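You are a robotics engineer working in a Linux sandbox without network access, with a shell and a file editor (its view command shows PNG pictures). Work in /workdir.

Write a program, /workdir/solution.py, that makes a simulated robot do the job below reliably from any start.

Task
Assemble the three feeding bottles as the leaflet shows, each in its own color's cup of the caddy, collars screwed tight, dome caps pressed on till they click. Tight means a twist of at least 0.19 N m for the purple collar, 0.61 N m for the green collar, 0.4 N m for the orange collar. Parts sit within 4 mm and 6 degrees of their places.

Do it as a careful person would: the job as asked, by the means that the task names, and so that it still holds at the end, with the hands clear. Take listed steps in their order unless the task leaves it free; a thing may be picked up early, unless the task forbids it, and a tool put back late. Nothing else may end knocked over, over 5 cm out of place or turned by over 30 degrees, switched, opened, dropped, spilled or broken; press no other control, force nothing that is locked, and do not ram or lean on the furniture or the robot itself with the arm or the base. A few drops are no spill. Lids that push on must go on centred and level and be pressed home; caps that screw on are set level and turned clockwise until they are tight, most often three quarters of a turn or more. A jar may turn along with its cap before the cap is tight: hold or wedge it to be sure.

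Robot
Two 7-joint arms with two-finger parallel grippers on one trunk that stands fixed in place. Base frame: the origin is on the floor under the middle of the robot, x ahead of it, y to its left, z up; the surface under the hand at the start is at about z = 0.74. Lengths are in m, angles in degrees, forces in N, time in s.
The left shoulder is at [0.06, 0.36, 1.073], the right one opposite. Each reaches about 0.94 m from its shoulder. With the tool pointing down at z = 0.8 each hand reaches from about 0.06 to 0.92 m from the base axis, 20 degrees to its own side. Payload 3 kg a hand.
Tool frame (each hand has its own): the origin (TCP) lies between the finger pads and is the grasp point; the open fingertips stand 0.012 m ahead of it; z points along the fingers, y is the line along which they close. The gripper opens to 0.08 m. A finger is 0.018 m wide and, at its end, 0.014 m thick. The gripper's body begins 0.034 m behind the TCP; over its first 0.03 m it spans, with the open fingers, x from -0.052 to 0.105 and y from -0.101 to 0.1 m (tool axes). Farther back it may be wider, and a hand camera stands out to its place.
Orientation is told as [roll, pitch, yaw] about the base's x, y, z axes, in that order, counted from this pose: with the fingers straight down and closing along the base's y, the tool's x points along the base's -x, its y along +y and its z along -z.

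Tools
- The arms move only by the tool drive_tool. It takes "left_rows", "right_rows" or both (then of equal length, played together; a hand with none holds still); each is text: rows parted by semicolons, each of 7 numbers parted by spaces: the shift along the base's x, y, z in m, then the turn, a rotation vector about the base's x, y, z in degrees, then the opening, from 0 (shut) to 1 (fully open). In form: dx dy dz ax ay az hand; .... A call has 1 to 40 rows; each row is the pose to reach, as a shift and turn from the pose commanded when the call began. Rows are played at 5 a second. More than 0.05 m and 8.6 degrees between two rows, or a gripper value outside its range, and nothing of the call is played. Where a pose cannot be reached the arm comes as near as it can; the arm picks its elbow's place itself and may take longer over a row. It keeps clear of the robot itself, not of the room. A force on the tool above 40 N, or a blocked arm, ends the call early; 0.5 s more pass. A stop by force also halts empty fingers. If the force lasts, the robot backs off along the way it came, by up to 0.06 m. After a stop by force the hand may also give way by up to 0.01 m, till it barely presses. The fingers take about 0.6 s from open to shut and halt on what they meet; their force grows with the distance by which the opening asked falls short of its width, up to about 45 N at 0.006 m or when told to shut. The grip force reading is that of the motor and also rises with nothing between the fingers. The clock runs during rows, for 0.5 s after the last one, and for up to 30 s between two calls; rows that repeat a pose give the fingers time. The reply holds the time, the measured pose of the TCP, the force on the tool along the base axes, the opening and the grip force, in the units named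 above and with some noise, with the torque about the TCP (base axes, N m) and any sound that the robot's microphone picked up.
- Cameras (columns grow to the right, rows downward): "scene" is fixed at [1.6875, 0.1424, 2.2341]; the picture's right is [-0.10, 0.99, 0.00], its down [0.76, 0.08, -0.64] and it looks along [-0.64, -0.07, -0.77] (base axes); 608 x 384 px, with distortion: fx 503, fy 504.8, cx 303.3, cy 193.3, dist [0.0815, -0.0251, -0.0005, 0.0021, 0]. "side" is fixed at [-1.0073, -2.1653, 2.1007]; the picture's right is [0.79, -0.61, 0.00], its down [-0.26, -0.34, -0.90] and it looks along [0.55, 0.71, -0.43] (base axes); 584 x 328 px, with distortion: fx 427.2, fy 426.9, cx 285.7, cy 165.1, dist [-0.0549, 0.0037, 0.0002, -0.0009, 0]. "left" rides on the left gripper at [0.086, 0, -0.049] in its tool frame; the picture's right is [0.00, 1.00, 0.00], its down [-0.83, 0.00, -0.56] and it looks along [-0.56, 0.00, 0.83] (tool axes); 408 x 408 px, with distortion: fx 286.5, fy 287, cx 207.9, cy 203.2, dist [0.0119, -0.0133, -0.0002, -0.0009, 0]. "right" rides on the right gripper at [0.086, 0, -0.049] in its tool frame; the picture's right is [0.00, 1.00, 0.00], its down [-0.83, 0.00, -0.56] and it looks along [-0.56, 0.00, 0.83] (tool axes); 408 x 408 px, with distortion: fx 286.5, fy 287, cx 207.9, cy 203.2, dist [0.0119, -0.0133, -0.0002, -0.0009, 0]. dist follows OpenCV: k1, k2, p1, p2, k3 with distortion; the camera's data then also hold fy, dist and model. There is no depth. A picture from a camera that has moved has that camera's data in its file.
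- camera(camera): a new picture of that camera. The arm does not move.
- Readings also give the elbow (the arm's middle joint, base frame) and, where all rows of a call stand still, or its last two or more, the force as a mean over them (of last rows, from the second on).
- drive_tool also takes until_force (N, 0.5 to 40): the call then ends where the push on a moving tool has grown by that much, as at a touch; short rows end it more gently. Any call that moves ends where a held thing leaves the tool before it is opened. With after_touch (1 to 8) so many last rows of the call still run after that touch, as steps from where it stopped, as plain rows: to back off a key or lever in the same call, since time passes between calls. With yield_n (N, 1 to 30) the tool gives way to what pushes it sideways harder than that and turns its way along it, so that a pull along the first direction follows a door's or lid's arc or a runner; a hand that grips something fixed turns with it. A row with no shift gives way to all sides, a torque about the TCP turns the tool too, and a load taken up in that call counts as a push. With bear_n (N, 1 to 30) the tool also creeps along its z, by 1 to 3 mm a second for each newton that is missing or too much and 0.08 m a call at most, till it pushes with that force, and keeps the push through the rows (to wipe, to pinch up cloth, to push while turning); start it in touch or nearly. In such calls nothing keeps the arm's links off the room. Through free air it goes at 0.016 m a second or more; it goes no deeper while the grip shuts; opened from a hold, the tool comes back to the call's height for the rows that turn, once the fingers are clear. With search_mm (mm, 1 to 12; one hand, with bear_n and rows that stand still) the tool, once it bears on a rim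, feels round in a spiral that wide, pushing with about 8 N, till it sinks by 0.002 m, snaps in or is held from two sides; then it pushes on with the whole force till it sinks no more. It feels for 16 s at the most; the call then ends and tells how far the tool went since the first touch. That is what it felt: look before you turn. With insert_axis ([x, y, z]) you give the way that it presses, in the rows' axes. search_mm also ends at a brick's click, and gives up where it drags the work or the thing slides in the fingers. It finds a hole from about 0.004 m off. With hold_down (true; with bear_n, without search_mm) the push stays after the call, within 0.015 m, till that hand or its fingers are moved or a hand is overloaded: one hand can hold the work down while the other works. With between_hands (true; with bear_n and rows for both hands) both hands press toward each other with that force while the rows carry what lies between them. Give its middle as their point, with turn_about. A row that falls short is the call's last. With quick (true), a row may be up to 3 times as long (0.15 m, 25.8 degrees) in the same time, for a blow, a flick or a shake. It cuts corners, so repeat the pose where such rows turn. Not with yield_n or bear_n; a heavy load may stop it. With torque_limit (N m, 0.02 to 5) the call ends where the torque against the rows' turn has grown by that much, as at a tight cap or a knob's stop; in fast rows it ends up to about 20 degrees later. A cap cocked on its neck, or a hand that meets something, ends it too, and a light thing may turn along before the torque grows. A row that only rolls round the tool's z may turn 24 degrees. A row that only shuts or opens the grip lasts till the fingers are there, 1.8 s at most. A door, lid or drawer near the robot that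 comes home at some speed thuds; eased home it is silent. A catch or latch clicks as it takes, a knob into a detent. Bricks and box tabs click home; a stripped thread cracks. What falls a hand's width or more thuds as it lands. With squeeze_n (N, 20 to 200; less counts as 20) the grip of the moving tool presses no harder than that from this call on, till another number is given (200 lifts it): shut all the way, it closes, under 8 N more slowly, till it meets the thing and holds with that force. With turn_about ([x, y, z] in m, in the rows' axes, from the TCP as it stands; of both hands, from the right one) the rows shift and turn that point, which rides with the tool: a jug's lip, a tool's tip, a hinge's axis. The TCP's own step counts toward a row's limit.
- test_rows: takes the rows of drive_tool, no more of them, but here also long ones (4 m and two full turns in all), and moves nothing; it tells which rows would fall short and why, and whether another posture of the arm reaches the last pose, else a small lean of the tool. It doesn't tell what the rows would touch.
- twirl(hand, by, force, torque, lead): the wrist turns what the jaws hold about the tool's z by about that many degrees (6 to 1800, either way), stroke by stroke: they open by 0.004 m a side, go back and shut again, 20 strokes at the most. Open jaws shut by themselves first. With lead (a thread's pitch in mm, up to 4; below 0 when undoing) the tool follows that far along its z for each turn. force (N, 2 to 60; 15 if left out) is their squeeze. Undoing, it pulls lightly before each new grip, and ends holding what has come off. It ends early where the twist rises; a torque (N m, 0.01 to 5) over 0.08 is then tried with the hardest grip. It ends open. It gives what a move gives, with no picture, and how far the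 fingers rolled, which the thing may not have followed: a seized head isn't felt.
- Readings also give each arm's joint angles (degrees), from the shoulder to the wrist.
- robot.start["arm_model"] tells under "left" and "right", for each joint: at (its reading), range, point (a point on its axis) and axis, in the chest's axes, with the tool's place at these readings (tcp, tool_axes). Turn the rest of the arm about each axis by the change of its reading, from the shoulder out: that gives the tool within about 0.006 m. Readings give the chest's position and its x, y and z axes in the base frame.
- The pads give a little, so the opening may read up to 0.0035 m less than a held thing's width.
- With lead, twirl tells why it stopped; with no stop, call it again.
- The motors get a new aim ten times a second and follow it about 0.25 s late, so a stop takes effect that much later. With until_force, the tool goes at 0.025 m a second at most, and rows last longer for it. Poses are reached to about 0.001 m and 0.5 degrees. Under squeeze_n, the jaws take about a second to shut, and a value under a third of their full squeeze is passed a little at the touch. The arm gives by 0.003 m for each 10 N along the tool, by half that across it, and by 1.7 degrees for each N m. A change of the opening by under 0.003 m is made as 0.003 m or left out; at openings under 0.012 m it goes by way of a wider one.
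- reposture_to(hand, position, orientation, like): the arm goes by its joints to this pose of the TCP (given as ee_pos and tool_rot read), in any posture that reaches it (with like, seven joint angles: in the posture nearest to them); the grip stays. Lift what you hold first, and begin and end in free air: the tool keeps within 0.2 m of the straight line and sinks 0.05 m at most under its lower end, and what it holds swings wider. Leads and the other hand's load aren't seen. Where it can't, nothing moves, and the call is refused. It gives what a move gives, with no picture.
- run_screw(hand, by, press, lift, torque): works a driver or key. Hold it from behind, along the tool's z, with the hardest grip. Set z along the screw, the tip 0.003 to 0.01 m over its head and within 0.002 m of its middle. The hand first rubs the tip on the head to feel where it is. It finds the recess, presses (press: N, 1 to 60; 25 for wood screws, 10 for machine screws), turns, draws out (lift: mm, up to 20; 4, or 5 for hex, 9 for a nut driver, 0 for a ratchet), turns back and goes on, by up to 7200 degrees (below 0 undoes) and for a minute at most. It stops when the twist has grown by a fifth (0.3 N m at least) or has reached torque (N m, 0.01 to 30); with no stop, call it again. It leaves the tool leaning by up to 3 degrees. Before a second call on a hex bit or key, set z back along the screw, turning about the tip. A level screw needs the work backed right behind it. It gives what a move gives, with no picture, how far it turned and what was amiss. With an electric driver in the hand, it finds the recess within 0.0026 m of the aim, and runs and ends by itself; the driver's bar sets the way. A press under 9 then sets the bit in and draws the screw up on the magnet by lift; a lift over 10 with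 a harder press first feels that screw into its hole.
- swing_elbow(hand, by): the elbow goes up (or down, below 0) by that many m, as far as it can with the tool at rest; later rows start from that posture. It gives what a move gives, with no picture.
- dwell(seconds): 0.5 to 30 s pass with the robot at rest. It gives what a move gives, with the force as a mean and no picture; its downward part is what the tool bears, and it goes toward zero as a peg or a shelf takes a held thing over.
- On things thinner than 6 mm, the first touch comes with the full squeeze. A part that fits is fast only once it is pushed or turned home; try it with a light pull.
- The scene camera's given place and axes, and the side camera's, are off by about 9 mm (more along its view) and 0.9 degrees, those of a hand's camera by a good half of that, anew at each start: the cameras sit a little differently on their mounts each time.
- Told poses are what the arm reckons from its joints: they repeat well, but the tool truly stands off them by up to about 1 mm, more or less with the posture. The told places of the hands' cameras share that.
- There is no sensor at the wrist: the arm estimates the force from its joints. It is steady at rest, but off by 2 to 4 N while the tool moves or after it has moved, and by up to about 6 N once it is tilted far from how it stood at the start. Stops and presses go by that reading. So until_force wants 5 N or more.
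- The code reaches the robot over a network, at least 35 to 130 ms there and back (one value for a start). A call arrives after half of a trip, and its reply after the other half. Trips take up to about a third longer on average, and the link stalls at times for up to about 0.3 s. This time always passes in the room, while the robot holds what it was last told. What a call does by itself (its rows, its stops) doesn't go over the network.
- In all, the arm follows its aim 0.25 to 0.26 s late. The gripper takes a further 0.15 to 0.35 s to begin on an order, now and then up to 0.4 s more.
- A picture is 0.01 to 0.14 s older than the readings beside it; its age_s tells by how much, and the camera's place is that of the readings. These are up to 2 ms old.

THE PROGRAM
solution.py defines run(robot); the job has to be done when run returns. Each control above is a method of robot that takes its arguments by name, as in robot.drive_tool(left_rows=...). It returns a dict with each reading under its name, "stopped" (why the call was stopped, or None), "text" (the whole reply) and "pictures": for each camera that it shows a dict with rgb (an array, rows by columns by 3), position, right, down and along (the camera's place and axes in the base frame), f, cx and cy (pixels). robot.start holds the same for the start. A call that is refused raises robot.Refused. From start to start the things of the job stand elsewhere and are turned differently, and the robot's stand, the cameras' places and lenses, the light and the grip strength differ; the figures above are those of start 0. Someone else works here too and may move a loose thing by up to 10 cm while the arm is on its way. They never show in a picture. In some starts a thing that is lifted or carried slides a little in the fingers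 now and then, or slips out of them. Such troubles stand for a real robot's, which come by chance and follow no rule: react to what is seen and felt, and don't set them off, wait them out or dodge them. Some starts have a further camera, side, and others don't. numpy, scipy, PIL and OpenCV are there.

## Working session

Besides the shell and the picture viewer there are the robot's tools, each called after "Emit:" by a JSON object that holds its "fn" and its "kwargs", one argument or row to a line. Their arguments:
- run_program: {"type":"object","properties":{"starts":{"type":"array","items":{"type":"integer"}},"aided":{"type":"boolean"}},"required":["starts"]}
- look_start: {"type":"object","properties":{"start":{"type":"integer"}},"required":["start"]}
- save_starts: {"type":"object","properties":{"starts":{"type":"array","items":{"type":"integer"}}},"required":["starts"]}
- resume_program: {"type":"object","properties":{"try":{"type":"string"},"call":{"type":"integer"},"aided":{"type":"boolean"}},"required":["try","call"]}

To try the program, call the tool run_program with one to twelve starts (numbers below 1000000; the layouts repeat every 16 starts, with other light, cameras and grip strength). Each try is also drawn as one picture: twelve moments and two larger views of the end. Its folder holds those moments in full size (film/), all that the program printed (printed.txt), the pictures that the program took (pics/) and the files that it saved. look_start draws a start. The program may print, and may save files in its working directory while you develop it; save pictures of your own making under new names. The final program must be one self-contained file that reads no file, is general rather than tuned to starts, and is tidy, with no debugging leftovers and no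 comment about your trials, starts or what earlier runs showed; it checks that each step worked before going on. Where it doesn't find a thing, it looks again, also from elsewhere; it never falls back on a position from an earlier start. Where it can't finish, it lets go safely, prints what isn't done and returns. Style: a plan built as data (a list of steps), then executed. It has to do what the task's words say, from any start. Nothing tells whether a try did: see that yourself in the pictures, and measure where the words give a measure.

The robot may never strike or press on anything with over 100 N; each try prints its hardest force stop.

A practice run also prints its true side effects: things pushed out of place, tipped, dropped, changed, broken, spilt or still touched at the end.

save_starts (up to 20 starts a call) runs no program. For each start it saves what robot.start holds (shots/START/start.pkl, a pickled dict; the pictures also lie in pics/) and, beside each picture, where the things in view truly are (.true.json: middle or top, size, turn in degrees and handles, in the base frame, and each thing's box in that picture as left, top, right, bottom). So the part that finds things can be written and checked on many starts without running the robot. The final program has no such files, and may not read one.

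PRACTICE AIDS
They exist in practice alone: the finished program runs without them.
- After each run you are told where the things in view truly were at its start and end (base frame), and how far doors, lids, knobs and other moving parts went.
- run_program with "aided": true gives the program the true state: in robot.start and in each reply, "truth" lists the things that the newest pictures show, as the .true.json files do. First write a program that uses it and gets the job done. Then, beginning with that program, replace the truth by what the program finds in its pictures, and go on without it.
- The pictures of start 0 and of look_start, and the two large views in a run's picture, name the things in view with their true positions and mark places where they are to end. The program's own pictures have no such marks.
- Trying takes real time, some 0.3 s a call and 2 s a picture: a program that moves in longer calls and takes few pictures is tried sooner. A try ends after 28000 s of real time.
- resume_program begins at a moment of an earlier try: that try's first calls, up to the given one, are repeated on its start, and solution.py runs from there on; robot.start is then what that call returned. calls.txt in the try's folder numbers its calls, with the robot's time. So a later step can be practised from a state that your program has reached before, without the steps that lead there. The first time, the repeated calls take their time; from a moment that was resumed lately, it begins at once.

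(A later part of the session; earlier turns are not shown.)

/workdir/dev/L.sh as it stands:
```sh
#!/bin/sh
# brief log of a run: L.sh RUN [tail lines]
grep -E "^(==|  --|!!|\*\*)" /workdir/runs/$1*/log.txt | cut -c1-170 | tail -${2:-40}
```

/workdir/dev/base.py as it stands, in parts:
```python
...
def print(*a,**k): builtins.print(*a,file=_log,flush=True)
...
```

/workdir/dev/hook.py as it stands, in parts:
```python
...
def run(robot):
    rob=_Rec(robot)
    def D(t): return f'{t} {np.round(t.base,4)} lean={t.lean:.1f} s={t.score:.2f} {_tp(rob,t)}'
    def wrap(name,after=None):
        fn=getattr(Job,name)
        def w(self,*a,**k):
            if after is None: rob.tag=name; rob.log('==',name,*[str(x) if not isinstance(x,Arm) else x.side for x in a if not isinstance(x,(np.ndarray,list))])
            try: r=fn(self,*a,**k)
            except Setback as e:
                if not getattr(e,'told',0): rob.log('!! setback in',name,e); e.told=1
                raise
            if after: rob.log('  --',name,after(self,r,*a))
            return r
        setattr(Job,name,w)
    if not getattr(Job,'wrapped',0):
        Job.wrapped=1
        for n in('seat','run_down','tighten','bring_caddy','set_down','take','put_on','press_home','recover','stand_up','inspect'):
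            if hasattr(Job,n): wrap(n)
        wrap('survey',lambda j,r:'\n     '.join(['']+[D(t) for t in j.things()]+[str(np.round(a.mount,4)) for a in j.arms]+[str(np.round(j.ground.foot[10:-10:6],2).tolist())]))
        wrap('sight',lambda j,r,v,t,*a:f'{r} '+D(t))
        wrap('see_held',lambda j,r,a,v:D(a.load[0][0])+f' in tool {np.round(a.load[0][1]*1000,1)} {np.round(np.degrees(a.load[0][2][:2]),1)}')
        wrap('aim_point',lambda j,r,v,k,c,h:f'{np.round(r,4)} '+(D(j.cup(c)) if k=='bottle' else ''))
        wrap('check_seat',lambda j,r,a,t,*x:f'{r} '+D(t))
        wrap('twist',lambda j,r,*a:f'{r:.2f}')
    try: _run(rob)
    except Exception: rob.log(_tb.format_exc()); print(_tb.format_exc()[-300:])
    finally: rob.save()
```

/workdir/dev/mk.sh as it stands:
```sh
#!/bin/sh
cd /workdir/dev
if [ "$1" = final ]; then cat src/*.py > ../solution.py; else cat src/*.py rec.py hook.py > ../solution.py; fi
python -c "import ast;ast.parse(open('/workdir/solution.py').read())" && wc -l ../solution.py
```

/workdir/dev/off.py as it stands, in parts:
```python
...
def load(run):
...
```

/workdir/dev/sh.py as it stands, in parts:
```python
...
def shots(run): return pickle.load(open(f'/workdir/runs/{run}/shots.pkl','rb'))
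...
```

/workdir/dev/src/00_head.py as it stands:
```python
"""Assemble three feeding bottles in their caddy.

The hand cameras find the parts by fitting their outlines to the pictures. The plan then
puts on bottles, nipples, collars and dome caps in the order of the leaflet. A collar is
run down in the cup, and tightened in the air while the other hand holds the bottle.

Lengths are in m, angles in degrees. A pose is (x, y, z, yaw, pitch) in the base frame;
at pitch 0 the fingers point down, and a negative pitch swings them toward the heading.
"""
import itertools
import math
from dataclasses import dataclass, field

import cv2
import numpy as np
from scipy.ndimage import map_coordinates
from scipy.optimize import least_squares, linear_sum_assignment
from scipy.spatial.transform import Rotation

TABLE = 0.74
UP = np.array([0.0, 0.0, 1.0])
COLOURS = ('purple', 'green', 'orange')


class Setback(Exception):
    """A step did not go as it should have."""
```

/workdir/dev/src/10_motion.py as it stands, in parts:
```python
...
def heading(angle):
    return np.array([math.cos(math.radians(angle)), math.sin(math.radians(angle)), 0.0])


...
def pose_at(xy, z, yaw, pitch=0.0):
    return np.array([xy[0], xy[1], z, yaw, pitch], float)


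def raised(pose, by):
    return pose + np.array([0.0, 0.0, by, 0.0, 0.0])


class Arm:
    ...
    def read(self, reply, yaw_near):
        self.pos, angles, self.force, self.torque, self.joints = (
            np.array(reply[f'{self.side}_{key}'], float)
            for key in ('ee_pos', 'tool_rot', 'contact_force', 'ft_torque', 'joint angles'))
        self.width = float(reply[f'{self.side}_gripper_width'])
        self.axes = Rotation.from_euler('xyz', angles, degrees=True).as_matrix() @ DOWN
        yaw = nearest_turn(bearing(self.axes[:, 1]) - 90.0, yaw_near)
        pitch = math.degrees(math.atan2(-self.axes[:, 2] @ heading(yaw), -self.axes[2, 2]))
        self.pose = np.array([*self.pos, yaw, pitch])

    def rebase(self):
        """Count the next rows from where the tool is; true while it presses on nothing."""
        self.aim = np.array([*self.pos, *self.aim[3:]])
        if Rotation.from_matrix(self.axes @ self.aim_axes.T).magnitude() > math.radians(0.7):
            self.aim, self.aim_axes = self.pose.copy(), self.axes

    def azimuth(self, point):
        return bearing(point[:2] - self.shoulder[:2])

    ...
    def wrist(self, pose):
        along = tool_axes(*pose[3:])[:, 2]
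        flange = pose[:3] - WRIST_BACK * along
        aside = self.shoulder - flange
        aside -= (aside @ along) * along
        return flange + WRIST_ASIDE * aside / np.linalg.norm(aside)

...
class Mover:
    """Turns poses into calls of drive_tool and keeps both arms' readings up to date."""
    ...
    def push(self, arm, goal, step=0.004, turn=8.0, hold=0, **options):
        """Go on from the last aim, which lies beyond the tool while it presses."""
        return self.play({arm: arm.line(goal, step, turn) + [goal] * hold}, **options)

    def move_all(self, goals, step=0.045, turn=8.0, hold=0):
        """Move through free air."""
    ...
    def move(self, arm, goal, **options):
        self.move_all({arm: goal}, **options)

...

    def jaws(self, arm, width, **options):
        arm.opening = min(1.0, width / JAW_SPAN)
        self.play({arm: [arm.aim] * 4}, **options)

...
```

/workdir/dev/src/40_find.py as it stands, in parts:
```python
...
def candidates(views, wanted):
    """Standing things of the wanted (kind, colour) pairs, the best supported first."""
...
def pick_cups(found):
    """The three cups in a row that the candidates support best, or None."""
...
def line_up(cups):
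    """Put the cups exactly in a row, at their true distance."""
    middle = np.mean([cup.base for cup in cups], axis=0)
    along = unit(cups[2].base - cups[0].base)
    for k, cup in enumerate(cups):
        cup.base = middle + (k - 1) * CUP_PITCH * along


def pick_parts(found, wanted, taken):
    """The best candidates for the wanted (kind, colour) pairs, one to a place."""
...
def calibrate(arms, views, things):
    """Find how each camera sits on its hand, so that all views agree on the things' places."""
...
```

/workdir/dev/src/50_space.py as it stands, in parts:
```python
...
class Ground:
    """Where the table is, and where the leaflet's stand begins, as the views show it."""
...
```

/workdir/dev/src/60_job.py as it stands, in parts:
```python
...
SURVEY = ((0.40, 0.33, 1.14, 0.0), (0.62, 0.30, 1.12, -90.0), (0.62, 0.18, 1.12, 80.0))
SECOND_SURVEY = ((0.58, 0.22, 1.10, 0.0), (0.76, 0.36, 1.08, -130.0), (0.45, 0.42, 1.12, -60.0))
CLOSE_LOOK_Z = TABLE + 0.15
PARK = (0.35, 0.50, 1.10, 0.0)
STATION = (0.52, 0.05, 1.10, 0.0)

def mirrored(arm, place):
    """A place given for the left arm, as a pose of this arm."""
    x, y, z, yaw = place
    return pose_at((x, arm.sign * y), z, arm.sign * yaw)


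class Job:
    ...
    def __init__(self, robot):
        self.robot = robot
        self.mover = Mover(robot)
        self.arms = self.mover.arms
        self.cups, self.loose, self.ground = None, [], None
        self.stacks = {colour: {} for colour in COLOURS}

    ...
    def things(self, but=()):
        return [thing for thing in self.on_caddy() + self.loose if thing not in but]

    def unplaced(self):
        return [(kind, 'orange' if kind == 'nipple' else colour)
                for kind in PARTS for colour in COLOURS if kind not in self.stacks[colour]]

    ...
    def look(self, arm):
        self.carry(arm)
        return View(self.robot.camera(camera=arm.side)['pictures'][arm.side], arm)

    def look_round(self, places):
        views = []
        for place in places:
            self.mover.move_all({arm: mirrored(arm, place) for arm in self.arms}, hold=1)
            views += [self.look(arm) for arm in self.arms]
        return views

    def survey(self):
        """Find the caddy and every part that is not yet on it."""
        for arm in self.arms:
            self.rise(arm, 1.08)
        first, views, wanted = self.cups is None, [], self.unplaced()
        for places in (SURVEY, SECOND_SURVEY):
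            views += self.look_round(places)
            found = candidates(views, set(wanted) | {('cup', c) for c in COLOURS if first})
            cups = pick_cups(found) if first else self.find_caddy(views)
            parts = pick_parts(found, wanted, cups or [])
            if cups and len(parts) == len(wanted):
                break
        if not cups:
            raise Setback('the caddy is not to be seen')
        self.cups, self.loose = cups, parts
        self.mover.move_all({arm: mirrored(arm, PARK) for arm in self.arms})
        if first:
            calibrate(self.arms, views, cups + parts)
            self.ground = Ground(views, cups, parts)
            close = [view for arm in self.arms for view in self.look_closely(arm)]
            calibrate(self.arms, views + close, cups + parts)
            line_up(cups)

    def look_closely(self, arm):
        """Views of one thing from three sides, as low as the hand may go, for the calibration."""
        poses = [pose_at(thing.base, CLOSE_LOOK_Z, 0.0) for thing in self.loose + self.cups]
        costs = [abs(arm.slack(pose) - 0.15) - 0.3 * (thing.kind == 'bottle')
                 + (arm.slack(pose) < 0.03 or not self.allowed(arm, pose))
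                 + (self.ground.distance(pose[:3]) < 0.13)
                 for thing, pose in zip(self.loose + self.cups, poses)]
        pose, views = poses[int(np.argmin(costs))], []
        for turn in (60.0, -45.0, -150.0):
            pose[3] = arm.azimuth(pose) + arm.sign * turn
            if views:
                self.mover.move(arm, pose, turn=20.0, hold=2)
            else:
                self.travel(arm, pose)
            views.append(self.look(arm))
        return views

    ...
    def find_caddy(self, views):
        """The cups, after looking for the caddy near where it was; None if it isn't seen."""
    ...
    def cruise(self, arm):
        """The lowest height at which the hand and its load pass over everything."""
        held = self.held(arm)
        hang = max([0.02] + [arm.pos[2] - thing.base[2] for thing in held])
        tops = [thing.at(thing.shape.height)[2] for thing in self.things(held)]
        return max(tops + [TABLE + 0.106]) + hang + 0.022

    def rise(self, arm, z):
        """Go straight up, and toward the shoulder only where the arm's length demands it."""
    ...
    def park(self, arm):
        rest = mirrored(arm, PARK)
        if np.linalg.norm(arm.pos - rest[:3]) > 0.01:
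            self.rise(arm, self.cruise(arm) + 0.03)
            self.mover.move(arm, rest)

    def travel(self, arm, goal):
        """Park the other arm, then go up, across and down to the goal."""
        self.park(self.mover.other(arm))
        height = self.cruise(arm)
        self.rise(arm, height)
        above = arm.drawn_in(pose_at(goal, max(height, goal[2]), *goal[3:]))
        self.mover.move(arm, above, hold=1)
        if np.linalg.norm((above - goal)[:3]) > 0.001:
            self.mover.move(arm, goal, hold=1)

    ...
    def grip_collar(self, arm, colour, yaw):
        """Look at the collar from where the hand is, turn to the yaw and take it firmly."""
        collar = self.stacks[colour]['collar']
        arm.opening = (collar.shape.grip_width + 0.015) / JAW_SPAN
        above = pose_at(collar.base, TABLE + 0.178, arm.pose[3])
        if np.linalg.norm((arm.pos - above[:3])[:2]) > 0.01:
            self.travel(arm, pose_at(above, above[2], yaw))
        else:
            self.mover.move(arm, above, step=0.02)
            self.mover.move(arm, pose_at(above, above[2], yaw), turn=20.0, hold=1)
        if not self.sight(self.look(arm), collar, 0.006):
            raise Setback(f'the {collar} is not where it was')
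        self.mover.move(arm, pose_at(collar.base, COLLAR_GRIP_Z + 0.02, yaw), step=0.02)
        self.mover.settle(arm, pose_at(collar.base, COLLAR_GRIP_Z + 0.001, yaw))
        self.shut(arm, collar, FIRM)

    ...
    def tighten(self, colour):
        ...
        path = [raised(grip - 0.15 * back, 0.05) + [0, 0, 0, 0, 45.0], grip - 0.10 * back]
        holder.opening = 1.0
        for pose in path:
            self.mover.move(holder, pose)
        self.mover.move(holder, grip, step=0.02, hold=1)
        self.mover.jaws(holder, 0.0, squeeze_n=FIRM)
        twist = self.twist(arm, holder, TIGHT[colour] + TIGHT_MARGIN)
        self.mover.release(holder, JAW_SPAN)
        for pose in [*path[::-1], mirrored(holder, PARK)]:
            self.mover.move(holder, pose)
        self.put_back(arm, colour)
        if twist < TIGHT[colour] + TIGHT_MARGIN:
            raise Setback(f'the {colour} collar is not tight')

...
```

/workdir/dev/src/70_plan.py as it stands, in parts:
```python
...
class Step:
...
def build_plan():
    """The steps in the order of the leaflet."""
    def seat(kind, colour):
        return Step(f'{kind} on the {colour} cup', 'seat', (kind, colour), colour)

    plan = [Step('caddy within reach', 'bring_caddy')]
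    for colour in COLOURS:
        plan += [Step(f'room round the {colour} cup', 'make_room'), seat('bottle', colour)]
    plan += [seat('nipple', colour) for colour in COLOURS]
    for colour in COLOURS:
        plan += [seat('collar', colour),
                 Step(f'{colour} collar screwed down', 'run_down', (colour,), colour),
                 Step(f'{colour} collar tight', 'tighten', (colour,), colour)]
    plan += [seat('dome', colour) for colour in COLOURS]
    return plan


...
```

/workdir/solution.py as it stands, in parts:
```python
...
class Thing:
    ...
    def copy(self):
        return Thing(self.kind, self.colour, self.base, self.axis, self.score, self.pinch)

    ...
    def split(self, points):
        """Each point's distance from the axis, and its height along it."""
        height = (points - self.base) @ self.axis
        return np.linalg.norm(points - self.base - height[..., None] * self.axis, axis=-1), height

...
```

```bash
cd /workdir/dev && python - <<'EOF'
p='src/60_job.py'; s=open(p).read()
a=s.index("        first, views, wanted = self.cups is None"); b=s.index("    def look_closely")
s=s[:a]+'''        first, views, wanted = self.cups is None, [], self.unplaced()
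        for places in (SURVEY, SECOND_SURVEY):
            views += self.look_round(places)
            found = candidates(views, set(wanted) | {('cup', c) for c in COLOURS if first})
            cups = pick_cups(found) if first else self.find_caddy(views)
            parts = pick_parts(found, wanted, cups or [])
            if cups and len(parts) == len(wanted):
                break
        if not cups:
            raise Setback('the caddy is not to be seen')
        if first:
            calibrate(self.arms, views, cups + parts)
            line_up(cups)
            self.ground = Ground(views, cups, parts)
        self.cups, self.loose, self.views = cups, parts, views
        self.mover.move_all({arm: mirrored(arm, PARK) for arm in self.arms})

    def align_cameras(self):
        close = [view for arm in self.arms for view in self.look_closely(arm)]
        calibrate(self.arms, self.views + close, self.things())
        line_up(self.cups)

'''+s[b:]
s=s.replace("self.cups, self.loose, self.ground = None, [], None","self.cups, self.loose, self.ground, self.views = None, [], None, []")
s=s.replace('''        pose, views = poses[int(np.argmin(costs))], []
        for turn in (60.0, -45.0, -150.0):
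            pose[3] = arm.azimuth(pose) + arm.sign * turn
            if views:
                self.mover.move(arm, pose, turn=20.0, hold=2)
            else:
                self.travel(arm, pose)
            views.append(self.look(arm))
''','''        pose, views = poses[int(np.argmin(costs))], []
        yaws = arm.azimuth(pose) + arm.sign * np.array([-130.0, -25.0, 80.0])
        self.travel(arm, pose_at(pose, CLOSE_LOOK_Z, yaws[1]))
        for yaw in yaws[[1, 0, 2]]:
            self.mover.spin(arm, yaw, hold=3)
            views.append(self.look(arm))
''')
s=s.replace("self.mover.move(arm, pose_at(above, above[2], yaw), turn=20.0, hold=1)","self.mover.spin(arm, yaw)")
open(p,'w').write(s)
p='src/10_motion.py'; s=open(p).read()
s=s.replace('''    def jaws(self''','''    def spin(self, arm, yaw, hold=1):
        """Turn the upright tool about its own axis, which may go faster than other turns."""
        stop = self.push(arm, pose_at(arm.aim, arm.aim[2], yaw), turn=20.0, hold=hold)
        if stop:
            raise Setback(stop)

    def jaws(self''')
open(p,'w').write(s)
p='src/70_plan.py'; s=open(p).read()
s=s.replace("plan = [Step('caddy within reach', 'bring_caddy')]","plan = [Step('cameras aligned', 'align_cameras'), Step('caddy within reach', 'bring_caddy')]")
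open(p,'w').write(s)
s=open('hook.py').read()
s=s.replace("        wrap('sight'","        wrap('align_cameras',lambda j,r:str([np.round(np.r_[a.mount[:3]*1000,np.degrees(a.mount[3:])],2).tolist() for a in j.arms]))\n        wrap('sight'")
open('hook.py','w').write(s)
EOF
./mk.sh; python - <<'EOF'
import cv2
a=cv2.imread('/workdir/shots/14/pics/000_scene.png')
import pickle
S=pickle.load(open('/workdir/runs/016_start158/shots.pkl','rb'))
ims=[cv2.resize(a[130:330,200:500],None,fx=2.04,fy=2.04)]+[s['pic']['rgb'][::-1,::-1,::-1] for s in S if s['cam']=='left'][:3]
import numpy as np
cv2.imwrite('/workdir/v/a.png',np.hstack(ims))
EOF
```

```text
1557 ../solution.py
```

View /workdir/v/a.png

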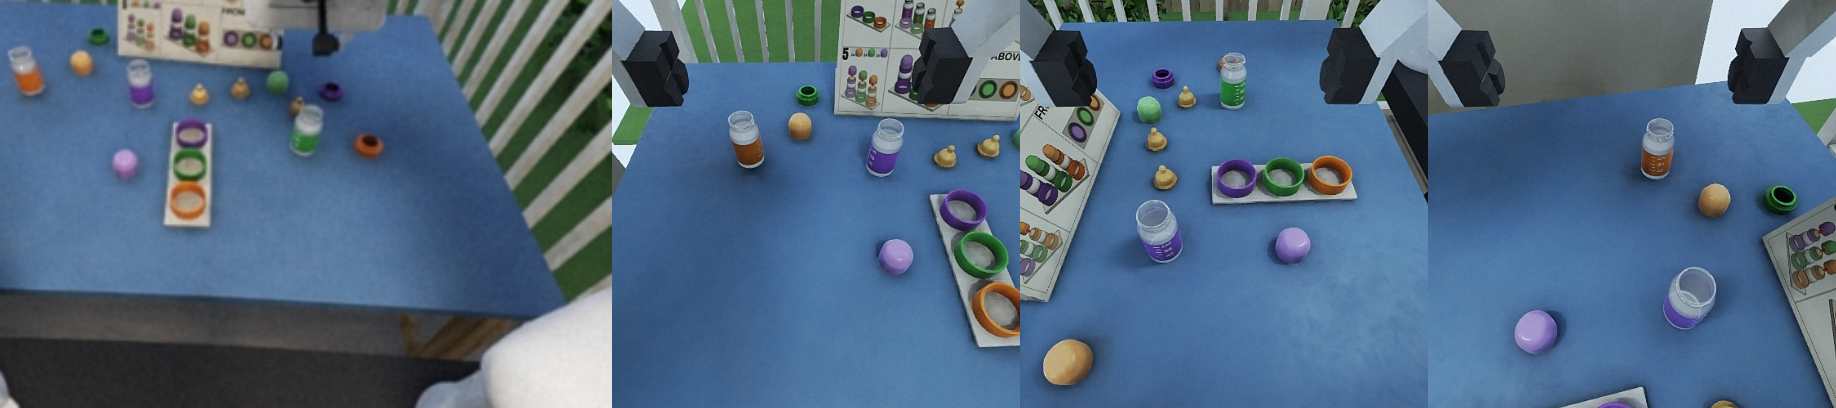

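Emit:
{"fn": "run_program", "kwargs": {
  "starts": [1,0],
  "aided": true
}}

```text
start 1: the program ran to its end; ended at 758 s after 510 calls; force stops 0; side effects: none; picture: runs/025_start1/film.png
truly, at the start (base frame, m): bottle caddy middle [0.713, 0.005, 0.758], turned -101.0 degrees; purple feeding bottle middle [0.601, 0.236, 0.793], turned -83.0 degrees; bottle nipple middle [0.44, -0.191, 0.762], turned -79.0 degrees; green feeding bottle middle [0.677, -0.269, 0.793], turned -176.0 degrees; bottle nipple middle [0.556, -0.012, 0.762], turned 144.0 degrees; orange feeding bottle middle [0.737, 0.198, 0.793], turned -93.0 degrees; bottle nipple middle [0.629, -0.177, 0.762], turned 44.0 degrees; purple collar middle [0.53, -0.211, 0.752], turned -79.0 degrees; purple dome cap middle [0.442, 0.124, 0.76], turned 144.0 degrees; green collar middle [0.498, 0.229, 0.752], turned -3.0 degrees; green dome cap middle [0.726, -0.179, 0.76], turned -27.0 degrees; orange collar middle [0.764, -0.329, 0.752], turned -59.0 degrees; orange dome cap middle [0.6, 0.088, 0.76], turned -15.0 degrees; leaflet middle [0.902, 0.075, 0.873], turned -88.0 degrees
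truly, at the end (base frame, m): bottle caddy middle [0.711, 0.006, 0.758], turned -102.0 degrees; purple feeding bottle middle [0.729, 0.089, 0.802], turned 52.0 degrees; bottle nipple middle [0.44, -0.191, 0.762], turned -79.0 degrees; green feeding bottle middle [0.501, -0.101, 0.793], turned -173.0 degrees; bottle nipple middle [0.73, 0.089, 0.872], turned -8.0 degrees; orange feeding bottle middle [0.693, -0.077, 0.802], turned 62.0 degrees; bottle nipple middle [0.693, -0.078, 0.872], turned -134.0 degrees; purple collar middle [0.729, 0.089, 0.856], turned 28.0 degrees; purple dome cap middle [0.729, 0.089, 0.882], turned 139.0 degrees; green collar middle [0.498, 0.229, 0.752], turned -3.0 degrees; green dome cap middle [0.726, -0.179, 0.76], turned -27.0 degrees; orange collar middle [0.693, -0.077, 0.856], turned -107.0 degrees; orange dome cap middle [0.693, -0.077, 0.882], turned -23.0 degrees
bottle on the green cup: out of reach
bottle on the green cup: out of reach
bottle on the green cup: out of reach
bottle on the green cup: out of reach
Not done: bottle on the green cup; nipple on the green cup; collar on the green cup; green collar screwed down; green collar tight; dome on the green cup

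start 0: the program ran to its end; ended at 488 s after 344 calls; force stops 0; side effects: none; picture: runs/025_start0/film.png
truly, at the start (base frame, m): bottle caddy middle [0.682, -0.078, 0.758], turned -102.0 degrees; purple feeding bottle middle [0.669, 0.267, 0.793], turned 149.0 degrees; bottle nipple middle [0.441, -0.01, 0.762], turned -59.0 degrees; green feeding bottle middle [0.532, -0.329, 0.793], turned 37.0 degrees; bottle nipple middle [0.529, 0.16, 0.762], turned 173.0 degrees; orange feeding bottle middle [0.631, 0.386, 0.793], turned 165.0 degrees; bottle nipple middle [0.474, -0.155, 0.762], turned -87.0 degrees; purple collar middle [0.863, -0.267, 0.752], turned -164.0 degrees; purple dome cap middle [0.605, 0.172, 0.76], turned -12.0 degrees; green collar middle [0.708, 0.176, 0.752], turned -33.0 degrees; green dome cap middle [0.664, -0.326, 0.76], turned 128.0 degrees; orange collar middle [0.389, -0.326, 0.752], turned -81.0 degrees; orange dome cap middle [0.567, -0.058, 0.76], turned 15.0 degrees
truly, at the end (base frame, m): bottle caddy middle [0.68, -0.079, 0.758], turned -101.0 degrees; purple feeding bottle middle [0.363, 0.08, 0.768], turned -135.0 degrees; bottle nipple middle [0.665, -0.162, 0.872], turned -74.0 degrees; green feeding bottle middle [0.682, -0.079, 0.802], turned 69.0 degrees; bottle nipple middle [0.314, 0.129, 0.766], turned -135.0 degrees; orange feeding bottle middle [0.665, -0.162, 0.802], turned 96.0 degrees; bottle nipple middle [0.682, -0.079, 0.872], turned -78.0 degrees; purple collar middle [0.325, 0.117, 0.767], turned 46.0 degrees; purple dome cap middle [0.605, 0.172, 0.76], turned -12.0 degrees; green collar middle [0.708, 0.176, 0.752], turned -33.0 degrees; green dome cap middle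 [0.664, -0.326, 0.76], turned 128.0 degrees; orange collar middle [0.389, -0.326, 0.752], turned -81.0 degrees; orange dome cap middle [0.604, -0.079, 0.765], turned 104.0 degrees
nipple on the green cup: out of reach
recovering: out of reach
recovering: out of reach
purple collar tight: out of reach
recovering: out of reach
recovering: out of reach
purple collar tight: the purple collar is not where it was
recovering: out of reach
recovering: out of reach
purple collar tight: the purple collar is not where it was
recovering: out of reach
recovering: out of reach
purple collar tight: the purple collar is not where it was
recovering: out of reach
recovering: out of reach
collar on the green cup: out of reach
recovering: out of reach
recovering: out of reach
collar on the green cup: out of reach
recovering: out of reach
recovering: out of reach
collar on the green cup: out of reach
recovering: out of reach
recovering: out of reach
collar on the green cup: out of reach
recovering: out of reach
recovering: out of reach
collar on the orange cup: out of reach
recovering: out of reach
recovering: out of reach
collar on the orange cup: out of reach
recovering: out of reach
recovering: out of reach
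collar on the orange cup: out of reach
recovering: out of reach
recovering: out of reach
collar on the orange cup: out of reach
recovering: out of reach
recovering: out of reach
clearing the hands: out of reach
clearing the hands: out of reach
Not done: purple collar tight; collar on the green cup; green collar screwed down; green collar tight; collar on the orange cup; orange collar screwed down; orange collar tight; dome on the purple cup; dome on the green cup; dome on the orange cup
```

```bash
cd /workdir; for r in 025_start1 025_start0; do echo $r; grep align runs/$r/log.txt; grep -B7 -m2 "out of reach" runs/$r/log.txt | cut -c1-260; done
```

```text
025_start1
  -- align_cameras [[-1.47, 2.47, -2.17, -0.23, -0.51, 0.27], [-3.63, 2.06, 6.73, -0.33, -0.33, -0.2]]
#61 [96] R 4r p=[0.6756, -0.2675, 0.876] r=[0.0, 0.1, 3.9] F=[-2.6, -0.4, 0.3] Tz=0.09 w=0.063 q=[139, -44, -124, 108, -46, 53, 33] 
#62 [98] R 4r p=[0.6754, -0.2686, 0.8763] r=[0.0, 0.1, 3.9] F=[-1.4, 0.6, 0.4] Tz=0.06 w=0.063 q=[139, -44, -124, 108, -46, 53, 33] 
#63 [100] R 9r p=[0.6752, -0.2676, 0.8415] r=[0.0, 0.1, 3.9] F=[-0.8, 0.2, 0.5] Tz=0.17 w=0.063 q=[141, -47, -127, 108, -49, 51, 34] {'until_force': 6.0}
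#64 [102] R 4r p=[0.6752, -0.2677, 0.8415] r=[0.0, 0.1, 3.9] F=[-0.4, -0.1, 0.5] Tz=0.16 w=0.043 q=[141, -47, -127, 108, -49, 51, 34] {'squeeze_n': 20}
== put_on right bottle green
#65 [104] R 4r p=[0.6753, -0.2683, 0.9788] r=[0.0, 0.2, 3.8] F=[0.2, -0.1, -1.0] Tz=0.1 w=0.043 q=[133, -36, -116, 106, -36, 62, 28] 
#66 [106] R 8r p=[0.7094, -0.024, 0.9783] r=[-0.1, 0.1, 31.2] F=[-1.1, -0.3, 1.1] Tz=0.09 w=0.0428 q=[164, -74, -94, 72, -74, 91, 24] 
    >> right hand out of reach, approached as far as the arm can: row 7 (row 7: joint 1 at its end (1 is at the shoulder); short by 0.03 m and 3.0 degrees)
!! setback in put_on out of reach
025_start0
  -- align_cameras [[2.29, 0.52, -6.06, -0.23, -0.2, 0.02], [-2.67, 2.03, 8.07, 0.17, -0.72, 0.17]]
#142 [218] L 4r p=[0.6981, 0.0037, 0.8718] r=[-0.1, -0.3, -23.8] F=[0.2, 0.7, 0.0] Tz=0.02 w=0.0421 q=[164, -89, -91, 76, -88, 89, 36] 
#143 [219] L 2r p=[0.6986, 0.0047, 0.9292] r=[-0.1, -0.5, -23.3] F=[-1.1, 2.0, -1.1] Tz=0.13 w=0.0421 q=[164, -81, -92, 75, -81, 90, 36] 
#144 pic 31 left
  -- check_seat True nipple [0.6985 0.0034 0.849 ] lean=0.0 s=0.84 err=[ 0.5 -0.6 -0.4] tilt=0
== seat nipple green
== take right nipple
#145 [220] L 1r p=[0.6985, 0.0047, 0.931] r=[-0.1, -0.4, -23.3] F=[-0.3, 1.4, -1.5] Tz=0.1 w=0.0421 q=[164, -81, -92, 75, -81, 90, 36] 
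    >> left hand out of reach, approached as far as the arm can: row 1 (row 1: joint 1 at its end (1 is at the shoulder); short by 0.036 m and 0.0 degrees)
!! setback in take out of reach
```

```bash
cd /workdir; grep -E "^#.* R " runs/025_start1/log.txt | head -24 | sed -E 's/F=.*q=/q=/' | cut -c1-140; python - <<'EOF'
import pickle
s=pickle.load(open('/workdir/shots/0/start.pkl','rb'))
m=s['arm_model']['left']; print({k:m[k] for k in m})
print(s['arm_model']['right']['range'])
EOF
```

```text
#2 [2] R 2r p=[0.4896, -0.2689, 1.0798] r=[0.0, 0.0, -0.1] q=[6, -19, 6, 138, 2, 61, 10] 
#3 [4] R 8r p=[0.4004, -0.3292, 1.1407] r=[0.0, 0.0, 0.0] q=[4, -40, 1, 145, 1, 75, 5] 
#6 [8] R 13r p=[0.6208, -0.3008, 1.1198] r=[0.1, -0.1, 90.1] q=[16, 1, -10, 110, 0, 69, -84] 
#9 [13] R 21r p=[0.6193, -0.1846, 1.1201] r=[-0.1, -0.2, -72.2] q=[23, 5, -6, 105, 0, 70, 89] 
#10 [14] R 2r p=[0.6196, -0.1794, 1.12] r=[-0.1, -0.2, -80.0] q=[24, 5, -6, 105, 0, 70, 98] 
#13 [23] R 10r p=[0.3493, -0.4999, 1.0999] r=[0.0, 0.1, 0.2] q=[14, -52, -33, 152, -26, 77, -2] 
#24 [41] R 12r p=[0.6751, -0.2685, 0.8897] r=[0.1, 0.0, 33.6] q=[38, 30, -32, 110, 22, 46, -39] 
#25 [42] R 4r p=[0.6753, -0.2684, 0.8899] r=[0.1, -0.1, 33.5] q=[38, 30, -32, 110, 22, 46, -39] 
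#27 [44] R 9r p=[0.6759, -0.2681, 0.8907] r=[-0.1, 0.1, 138.5] q=[20, 26, -12, 111, 8, 43, -135] 
#29 [47] R 8r p=[0.6757, -0.2685, 0.8905] r=[0.2, -0.2, -14.7] q=[45, 32, -39, 110, 28, 47, 5] 
#30 [48] R 6r p=[0.6757, -0.2681, 0.8904] r=[0.2, 0.1, -71.6] q=[53, 37, -49, 109, 37, 50, 57] 
#32 [53] R 1r p=[0.6754, -0.2686, 0.9175] r=[0.2, 0.2, -71.6] q=[56, 35, -52, 109, 35, 53, 58] 
#33 [56] R 10r p=[0.3503, -0.4999, 1.1002] r=[0.0, 0.0, 0.2] q=[34, -65, -45, 150, -40, 88, 13] 
#56 [92] R 11r p=[0.6746, -0.2682, 0.8969] r=[0.0, 0.1, 3.5] q=[138, -42, -123, 108, -44, 55, 32] 
#58 [93] R 5r p=[0.6758, -0.2677, 0.8762] r=[0.0, 0.1, 3.9] q=[139, -44, -124, 108, -46, 53, 33] 
#60 [95] R 4r p=[0.6754, -0.2686, 0.8762] r=[0.0, 0.1, 3.9] q=[139, -44, -124, 108, -46, 53, 33] 
#61 [96] R 4r p=[0.6756, -0.2675, 0.876] r=[0.0, 0.1, 3.9] q=[139, -44, -124, 108, -46, 53, 33] 
#62 [98] R 4r p=[0.6754, -0.2686, 0.8763] r=[0.0, 0.1, 3.9] q=[139, -44, -124, 108, -46, 53, 33] 
#63 [100] R 9r p=[0.6752, -0.2676, 0.8415] r=[0.0, 0.1, 3.9] q=[141, -47, -127, 108, -49, 51, 34] {'until_force': 6.0}
#64 [102] R 4r p=[0.6752, -0.2677, 0.8415] r=[0.0, 0.1, 3.9] q=[141, -47, -127, 108, -49, 51, 34] {'squeeze_n': 20}
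#65 [104] R 4r p=[0.6753, -0.2683, 0.9788] r=[0.0, 0.2, 3.8] q=[133, -36, -116, 106, -36, 62, 28] 
#66 [106] R 8r p=[0.7094, -0.024, 0.9783] r=[-0.1, 0.1, 31.2] q=[164, -74, -94, 72, -74, 91, 24] 
#68 [108] R 6r p=[0.5, -0.1011, 0.9771] r=[0.0, 0.0, 25.3] q=[129, -72, -81, 126, -70, 86, 50] 
#69 [109] R 4r p=[0.5003, -0.101, 0.8544] r=[0.1, 0.0, 25.3] q=[131, -77, -96, 129, -83, 77, 53] 
{'at': [19.46, -6.1, 4.86, 130.07, 0.62, 56.02, 23.93], 'range': [[-164.0, 164.0], [-99.0, 99.0], [-164.0, 164.0], [6.0, 174.0], [-164.0, 164.0], [-33.0, 179.0], [-209.0, 119.0]], 'point': [[0.06, 0.36, 0.0], [0.06, 0.36, 0.0], [0.0283, 0.3712, 0.3142], [0.1031, 0.3374, 0.3229], [0.4358, 0.1886, 0.1767], [0.4358, 0.1886, 0.1767], [0.5163, 0.1529, 0.0696]], 'axis': [[0.0, 0.0, -1.0], [0.3331, 0.9429, 0.0], [0.1002, -0.0354, -0.9943], [0.4114, 0.9114, 0.009], [-0.7578, 0.3365, 0.5591], [0.4058, 0.9139, 0.0], [0.0002, -0.0001, 1.0]], 'slides': [False, False, False, False, False, False, False], 'tcp': [0.5162, 0.1529, -0.0304], 'tool_axes': [[-1.0, 0.0003, 0.0002], [0.0003, 1.0, 0.0001], [-0.0002, 0.0001, -1.0]]}
[[-164.0, 164.0], [-99.0, 99.0], [-164.0, 164.0], [6.0, 174.0], [-164.0, 164.0], [-33.0, 179.0], [-209.0, 119.0]]
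```

```bash
cd /workdir/dev && cat > e11.py <<'EOF'

def run(robot):
    m=Mover(robot); L,R=m.arms
    def P(t,a,rep=None):
        if rep: a.read(rep,a.pose[3]); a.aim,a.aim_axes=a.pose.copy(),a.axes; print('   ',rep['clock'],[l[:150] for l in rep['text'].split('\n') if not l.startswith(('left_','right_','clock','chest','left joints','right joints','stops so','head pan'))])
        rep=robot.dwell(seconds=0.5)
        print(t,rep['clock'],a.pose.round(3),a.joints.round(),rep[a.side+'_elbow'])
    m.move(L,pose_at((0.7,0.05),1.0,-20)); P('go',L)
    P('swing',L,robot.swing_elbow(hand='left',by=0.3))
    m.move(L,pose_at((0.35,0.5),1.1,0)); P('park',L)
    P('swing',L,robot.swing_elbow(hand='left',by=0.3))
    m.move(L,pose_at((0.4,0.0),0.95,-60)); P('go',L)
    P('swing',L,robot.swing_elbow(hand='left',by=0.3))
    m.move(L,pose_at((0.35,0.5),1.1,0)); P('park',L)
    P('repost',L,robot.reposture_to(hand='left',position=[0.35,0.5,1.1],orientation=[0,0,0],like=[-26,-45,0,150,0,75,-26]))
    m.move(R,pose_at((0.52,-0.05),1.1,0))
    for way in (-75.,):
        grip=np.array([*(np.array([0.52,-0.05,1.0228])-0.003*heading(way)),way,-90.]); back=np.array([*heading(way),0,0])
        path=[raised(grip-0.15*back,0.05)+[0,0,0,0,45.],grip-0.10*back]
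        for p in [*path,grip,*path[::-1],pose_at((0.35,0.5),1.1,0)]: m.move(L,p); P('hold',L)
    P('repost',L,robot.reposture_to(hand='left',position=[0.35,0.5,1.1],orientation=[0,0,0],like=[-26,-45,0,150,0,75,-26]))
    m.move(L,pose_at((0.7,0.05),1.0,-20)) if 0 else None
EOF
cat src/00_head.py src/10_motion.py e11.py > ../solution.py
```

```text
(no output)
```

Emit:
{"fn": "run_program", "kwargs": {
  "starts": [1],
  "aided": true
}}

```text
start 1: the program ran to its end; ended at 44 s after 31 calls; force stops 0; side effects: none; picture: runs/026_start1/film.png
truly, at the start (base frame, m): bottle caddy middle [0.713, 0.005, 0.758], turned -101.0 degrees; purple feeding bottle middle [0.601, 0.236, 0.793], turned -83.0 degrees; bottle nipple middle [0.44, -0.191, 0.762], turned -79.0 degrees; green feeding bottle middle [0.677, -0.269, 0.793], turned -176.0 degrees; bottle nipple middle [0.556, -0.012, 0.762], turned 144.0 degrees; orange feeding bottle middle [0.737, 0.198, 0.793], turned -93.0 degrees; bottle nipple middle [0.629, -0.177, 0.762], turned 44.0 degrees; purple collar middle [0.53, -0.211, 0.752], turned -79.0 degrees; purple dome cap middle [0.442, 0.124, 0.76], turned 144.0 degrees; green collar middle [0.498, 0.229, 0.752], turned -3.0 degrees; green dome cap middle [0.726, -0.179, 0.76], turned -27.0 degrees; orange collar middle [0.764, -0.329, 0.752], turned -59.0 degrees; orange dome cap middle [0.6, 0.088, 0.76], turned -15.0 degrees; leaflet middle [0.902, 0.075, 0.873], turned -88.0 degrees
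truly, at the end (base frame, m): bottle caddy middle [0.713, 0.005, 0.758], turned -101.0 degrees; purple feeding bottle middle [0.601, 0.236, 0.793], turned -83.0 degrees; bottle nipple middle [0.44, -0.191, 0.762], turned -79.0 degrees; green feeding bottle middle [0.677, -0.269, 0.793], turned -176.0 degrees; bottle nipple middle [0.556, -0.012, 0.762], turned 144.0 degrees; orange feeding bottle middle [0.737, 0.198, 0.793], turned -93.0 degrees; bottle nipple middle [0.629, -0.177, 0.762], turned 44.0 degrees; purple collar middle [0.53, -0.211, 0.752], turned -79.0 degrees; purple dome cap middle [0.442, 0.124, 0.76], turned 144.0 degrees; green collar middle [0.498, 0.229, 0.752], turned -3.0 degrees; green dome cap middle [0.726, -0.179, 0.76], turned -27.0 degrees; orange collar middle [0.764, -0.329, 0.752], turned -59.0 degrees; orange dome cap middle [0.6, 0.088, 0.76], turned -15.0 degrees
go 2.4 [  0.7     0.05    1.    -20.101   0.3  ] [19. 33. 10. 82. -6. 66.  9.] [0.285, 0.2702, 1.292]
    3.3 ['left hand out of reach, approached as far as the arm can: row 1']
swing 4.3 [  0.7    0.05   1.   -20.     0.2 ] [18. 33. 10. 82. -6. 66.  9.] [0.285, 0.2702, 1.292]
park 8.7 [ 0.349  0.5    1.099 -0.101 -0.4  ] [-10. -45. -14. 153. -10.  71. -17.] [-0.1051, 0.351, 1.355]
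    9.8 ['left hand out of reach, approached as far as the arm can: row 1']
swing 10.8 [ 0.35  0.5   1.1  -0.1  -0.3 ] [-22. -43.  -3. 153.  -2.  70. -24.] [-0.087, 0.3061, 1.3601]
go 15.0 [  0.399  -0.      0.95  -59.9     0.1  ] [ 12.   1.  35. 137.  -1.  42. -12.] [0.124, 0.299, 1.387]
    15.8 ['left hand out of reach, approached as far as the arm can: row 1']
swing 16.9 [  0.4    0.     0.95 -59.9    0.  ] [ 12.   1.  35. 137.  -1.  42. -12.] [0.124, 0.299, 1.387]
park 21.1 [0.35 0.5  1.1  0.1  0.  ] [-22. -43.  -3. 153.  -2.  70. -24.] [-0.0849, 0.3049, 1.3599]
    22.0 []
repost 23.0 [0.35  0.501 1.1   0.1   0.   ] [-30. -43.   3. 153.   2.  70. -28.] [-0.0729, 0.2789, 1.3599]
hold 28.6 [  0.481   0.098   1.073 -75.189 -44.701] [ 36. -18.  -8. 146.  60.  34. -95.] [0.051, 0.381, 1.3991]
hold 31.4 [ 4.930e-01  4.900e-02  1.023e+00 -7.470e+01 -9.000e+01] [  40.    2.  -20.  147.  121.   73. -153.] [0.1449, 0.3261, 1.3859]
hold 33.6 [ 5.1900e-01 -4.7000e-02  1.0220e+00 -7.4700e+01 -9.0081e+01] [  44.   11.  -14.  135.  131.   68. -153.] [0.1729, 0.278, 1.3682]
hold 35.8 [ 4.940e-01  4.900e-02  1.023e+00 -7.490e+01 -9.000e+01] [  38.    2.  -18.  147.  121.   73. -153.] [0.146, 0.3259, 1.386]
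hold 38.6 [  0.481   0.098   1.073 -75.1   -44.7  ] [ 37. -18. -10. 146.  60.  34. -94.] [0.052, 0.3839, 1.3989]
hold 42.4 [ 0.349  0.499  1.099  0.2   -0.2  ] [-28. -43.   2. 153.   1.  70. -27.] [-0.077, 0.286, 1.36]
    43.2 []
repost 44.3 [0.35 0.5  1.1  0.   0.  ] [-30. -43.   4. 153.   3.  70. -28.] [-0.0731, 0.2778, 1.36]
```

```bash
cd /workdir/dev && python - <<'EOF'
p='src/10_motion.py'; s=open(p).read()
s=s.replace('''        self.pos, angles, self.force, self.torque, self.joints = (
            np.array(reply[f'{self.side}_{key}'], float)
            for key in ('ee_pos', 'tool_rot', 'contact_force', 'ft_torque', 'joint angles'))''','''        self.pos, angles, self.force, self.torque, self.joints, self.elbow = (
            np.array(reply[f'{self.side}_{key}'], float) for key in
            ('ee_pos', 'tool_rot', 'contact_force', 'ft_torque', 'joint angles', 'elbow'))''')
s=s.replace('''    def jaws(self''','''    def raise_elbow(self, arm):
        """Bring an elbow that has drifted aside back up, with the tool at rest."""
        aside = (arm.elbow - arm.shoulder) @ heading(arm.azimuth(arm.wrist(arm.pose)) + 90.0)
        if abs(aside) > 0.06:
            arm.read(self.robot.swing_elbow(hand=arm.side, by=0.3), arm.pose[3])
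            arm.rebase()

    def reposture(self, arm, joints):
        """Take up the given posture where the upright tool stands, unless it is near already."""
        if np.max(np.abs(arm.joints - joints)) > 25.0:
            reply = self.robot.reposture_to(hand=arm.side, position=arm.aim[:3].tolist(),
                                            orientation=[0.0, 0.0, float(arm.aim[3])],
                                            like=joints.tolist())
            arm.read(reply, arm.pose[3])
            arm.rebase()

    def jaws(self''')
open(p,'w').write(s)
p='src/60_job.py'; s=open(p).read()
s=s.replace("STATION = (","PARK_JOINTS = np.array([-26.0, -43.0, 0.0, 153.0, 0.0, 70.0, -26.0])\nSTATION = (")
s=s.replace('''            self.rise(arm, self.cruise(arm) + 0.03)
            self.mover.move(arm, rest)
''','''            self.rise(arm, self.cruise(arm) + 0.03)
            self.mover.raise_elbow(arm)
            self.mover.move(arm, rest)
        self.mover.reposture(arm, PARK_JOINTS * [arm.sign, 1, 1, 1, 1, 1, arm.sign])
''')
s=s.replace('''        self.rise(arm, height)
        above =''','''        self.rise(arm, height)
        self.mover.raise_elbow(arm)
        above =''')
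s=s.replace('''        self.cups, self.loose, self.views = cups, parts, views
        self.mover.move_all({arm: mirrored(arm, PARK) for arm in self.arms})
''','''        self.cups, self.loose, self.views = cups, parts, views
        self.mover.move_all({arm: mirrored(arm, PARK) for arm in self.arms})
        for arm in self.arms:
            self.park(arm)
''')
s=s.replace('''        for pose in [*path[::-1], mirrored(holder, PARK)]:
''','''        for pose in [*path[::-1], mirrored(holder, PARK)]:
''')
open(p,'w').write(s)
EOF
./mk.sh; grep -n "tighten purple" ../runs/025_start0/log.txt | head -1; ./L.sh 025_start1 400 | grep -E "see_held|twist|False" | cut -c1-150
```

```text
1579 ../solution.py
405:== tighten purple
  -- see_held purple bottle [0.7301 0.0883 0.806 ] lean=0.1 s=0.64 err=[ 1.   0.4 -0. ] tilt=0 in tool [ -0.4   0.2 101.7] [ 0.1 -0.1]
  -- see_held green bottle [ 0.7091 -0.0231  0.8782] lean=0.1 s=0.79 err=[-2.  -0.   1.2] tilt=0 in tool [ -0.3   1.1 100.1] [0.1 0. ]
  -- see_held green bottle [ 0.6903 -0.0062  0.8765] lean=0.3 s=0.83 err=[-1.5  1.  -0.5] tilt=0 in tool [  0.4   1.  102.2] [-0.2  0.1]
  -- see_held green bottle [ 0.691  -0.0046  0.878 ] lean=0.2 s=0.82 err=[-2.1  0.5  1. ] tilt=0 in tool [  0.8   0.9 101.1] [-0.3  0.3]
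  -- see_held green bottle [ 0.6903 -0.0052  0.8766] lean=0.1 s=0.81 err=[-1.6  0.7 -0.4] tilt=0 in tool [  0.    1.4 102.3] [-0.1 -0.1]
  -- see_held orange bottle [ 0.6958 -0.078   0.8058] lean=0.2 s=0.73 err=[0.1 0.  0.8] tilt=0 in tool [  0.3   0.  101.7] [-0.  -0.1]
  -- see_held nipple [0.7297 0.0874 0.8805] lean=0.0 s=0.87 err=[ 0.7 -0.6  0.1] tilt=0 in tool [ 0.8 -0.3 22.7] [ 0.  -0.2]
  -- see_held nipple [ 0.6977 -0.077   0.88  ] lean=0.0 s=0.81 err=[-1.3  1.  -0.3] tilt=0 in tool [ 0.   1.4 23.1] [0.1 0.2]
  -- see_held purple collar [0.73   0.0868 0.9051] lean=0.1 s=0.82 err=[-0.  -0.2  0. ] tilt=0 in tool [ 0.3 -0.4 19.5] [ 0.2 -0.1]
  -- see_held purple bottle [0.5196 0.0493 0.9835] lean=0.3 s=0.74 err=[ 0.7 -0.6  0.5] tilt=0 in tool [  0.   -0.6 115.9] [-0. -0.]
  -- twist 0.66
  -- see_held purple bottle [0.7295 0.0885 0.8046] lean=0.1 s=0.59 err=[-0.4  0.4  0.6] tilt=0 in tool [  0.   -0.2 116. ] [-0. -0.]
  -- see_held orange collar [ 0.6964 -0.0759  0.9047] lean=0.0 s=0.74 err=[-0.6  1.1 -0.4] tilt=0 in tool [-0.3  0.9 19.7] [-0.   0.5]
  -- see_held orange bottle [ 0.5195 -0.0494  0.9835] lean=0.1 s=0.69 err=[-1.6  0.7  0.5] tilt=0 in tool [-1.000e-01 -6.000e-01  1.162e+02] [0.1 0.5]
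  -- twist 0.86
  -- see_held orange bottle [ 0.6939 -0.0796  0.8043] lean=1.7 s=0.68 err=[-1.8  1.3 -0.7] tilt=2 in tool [3.600e+00 1.000e-01 1.174e+02] [-1.6  0.5]
  -- see_held purple dome [0.7292 0.0891 0.904 ] lean=0.2 s=0.66 err=[ 1.2  0.1 -0.5] tilt=0 in tool [-0.2  0.  25.9] [-0.1  0.2]
  -- see_held orange dome [ 0.6929 -0.0768  0.9042] lean=0.2 s=0.41 err=[ 0.8 -0.7 -0.3] tilt=0 in tool [ 0.4 -0.2 26. ] [0.  0.2]
```

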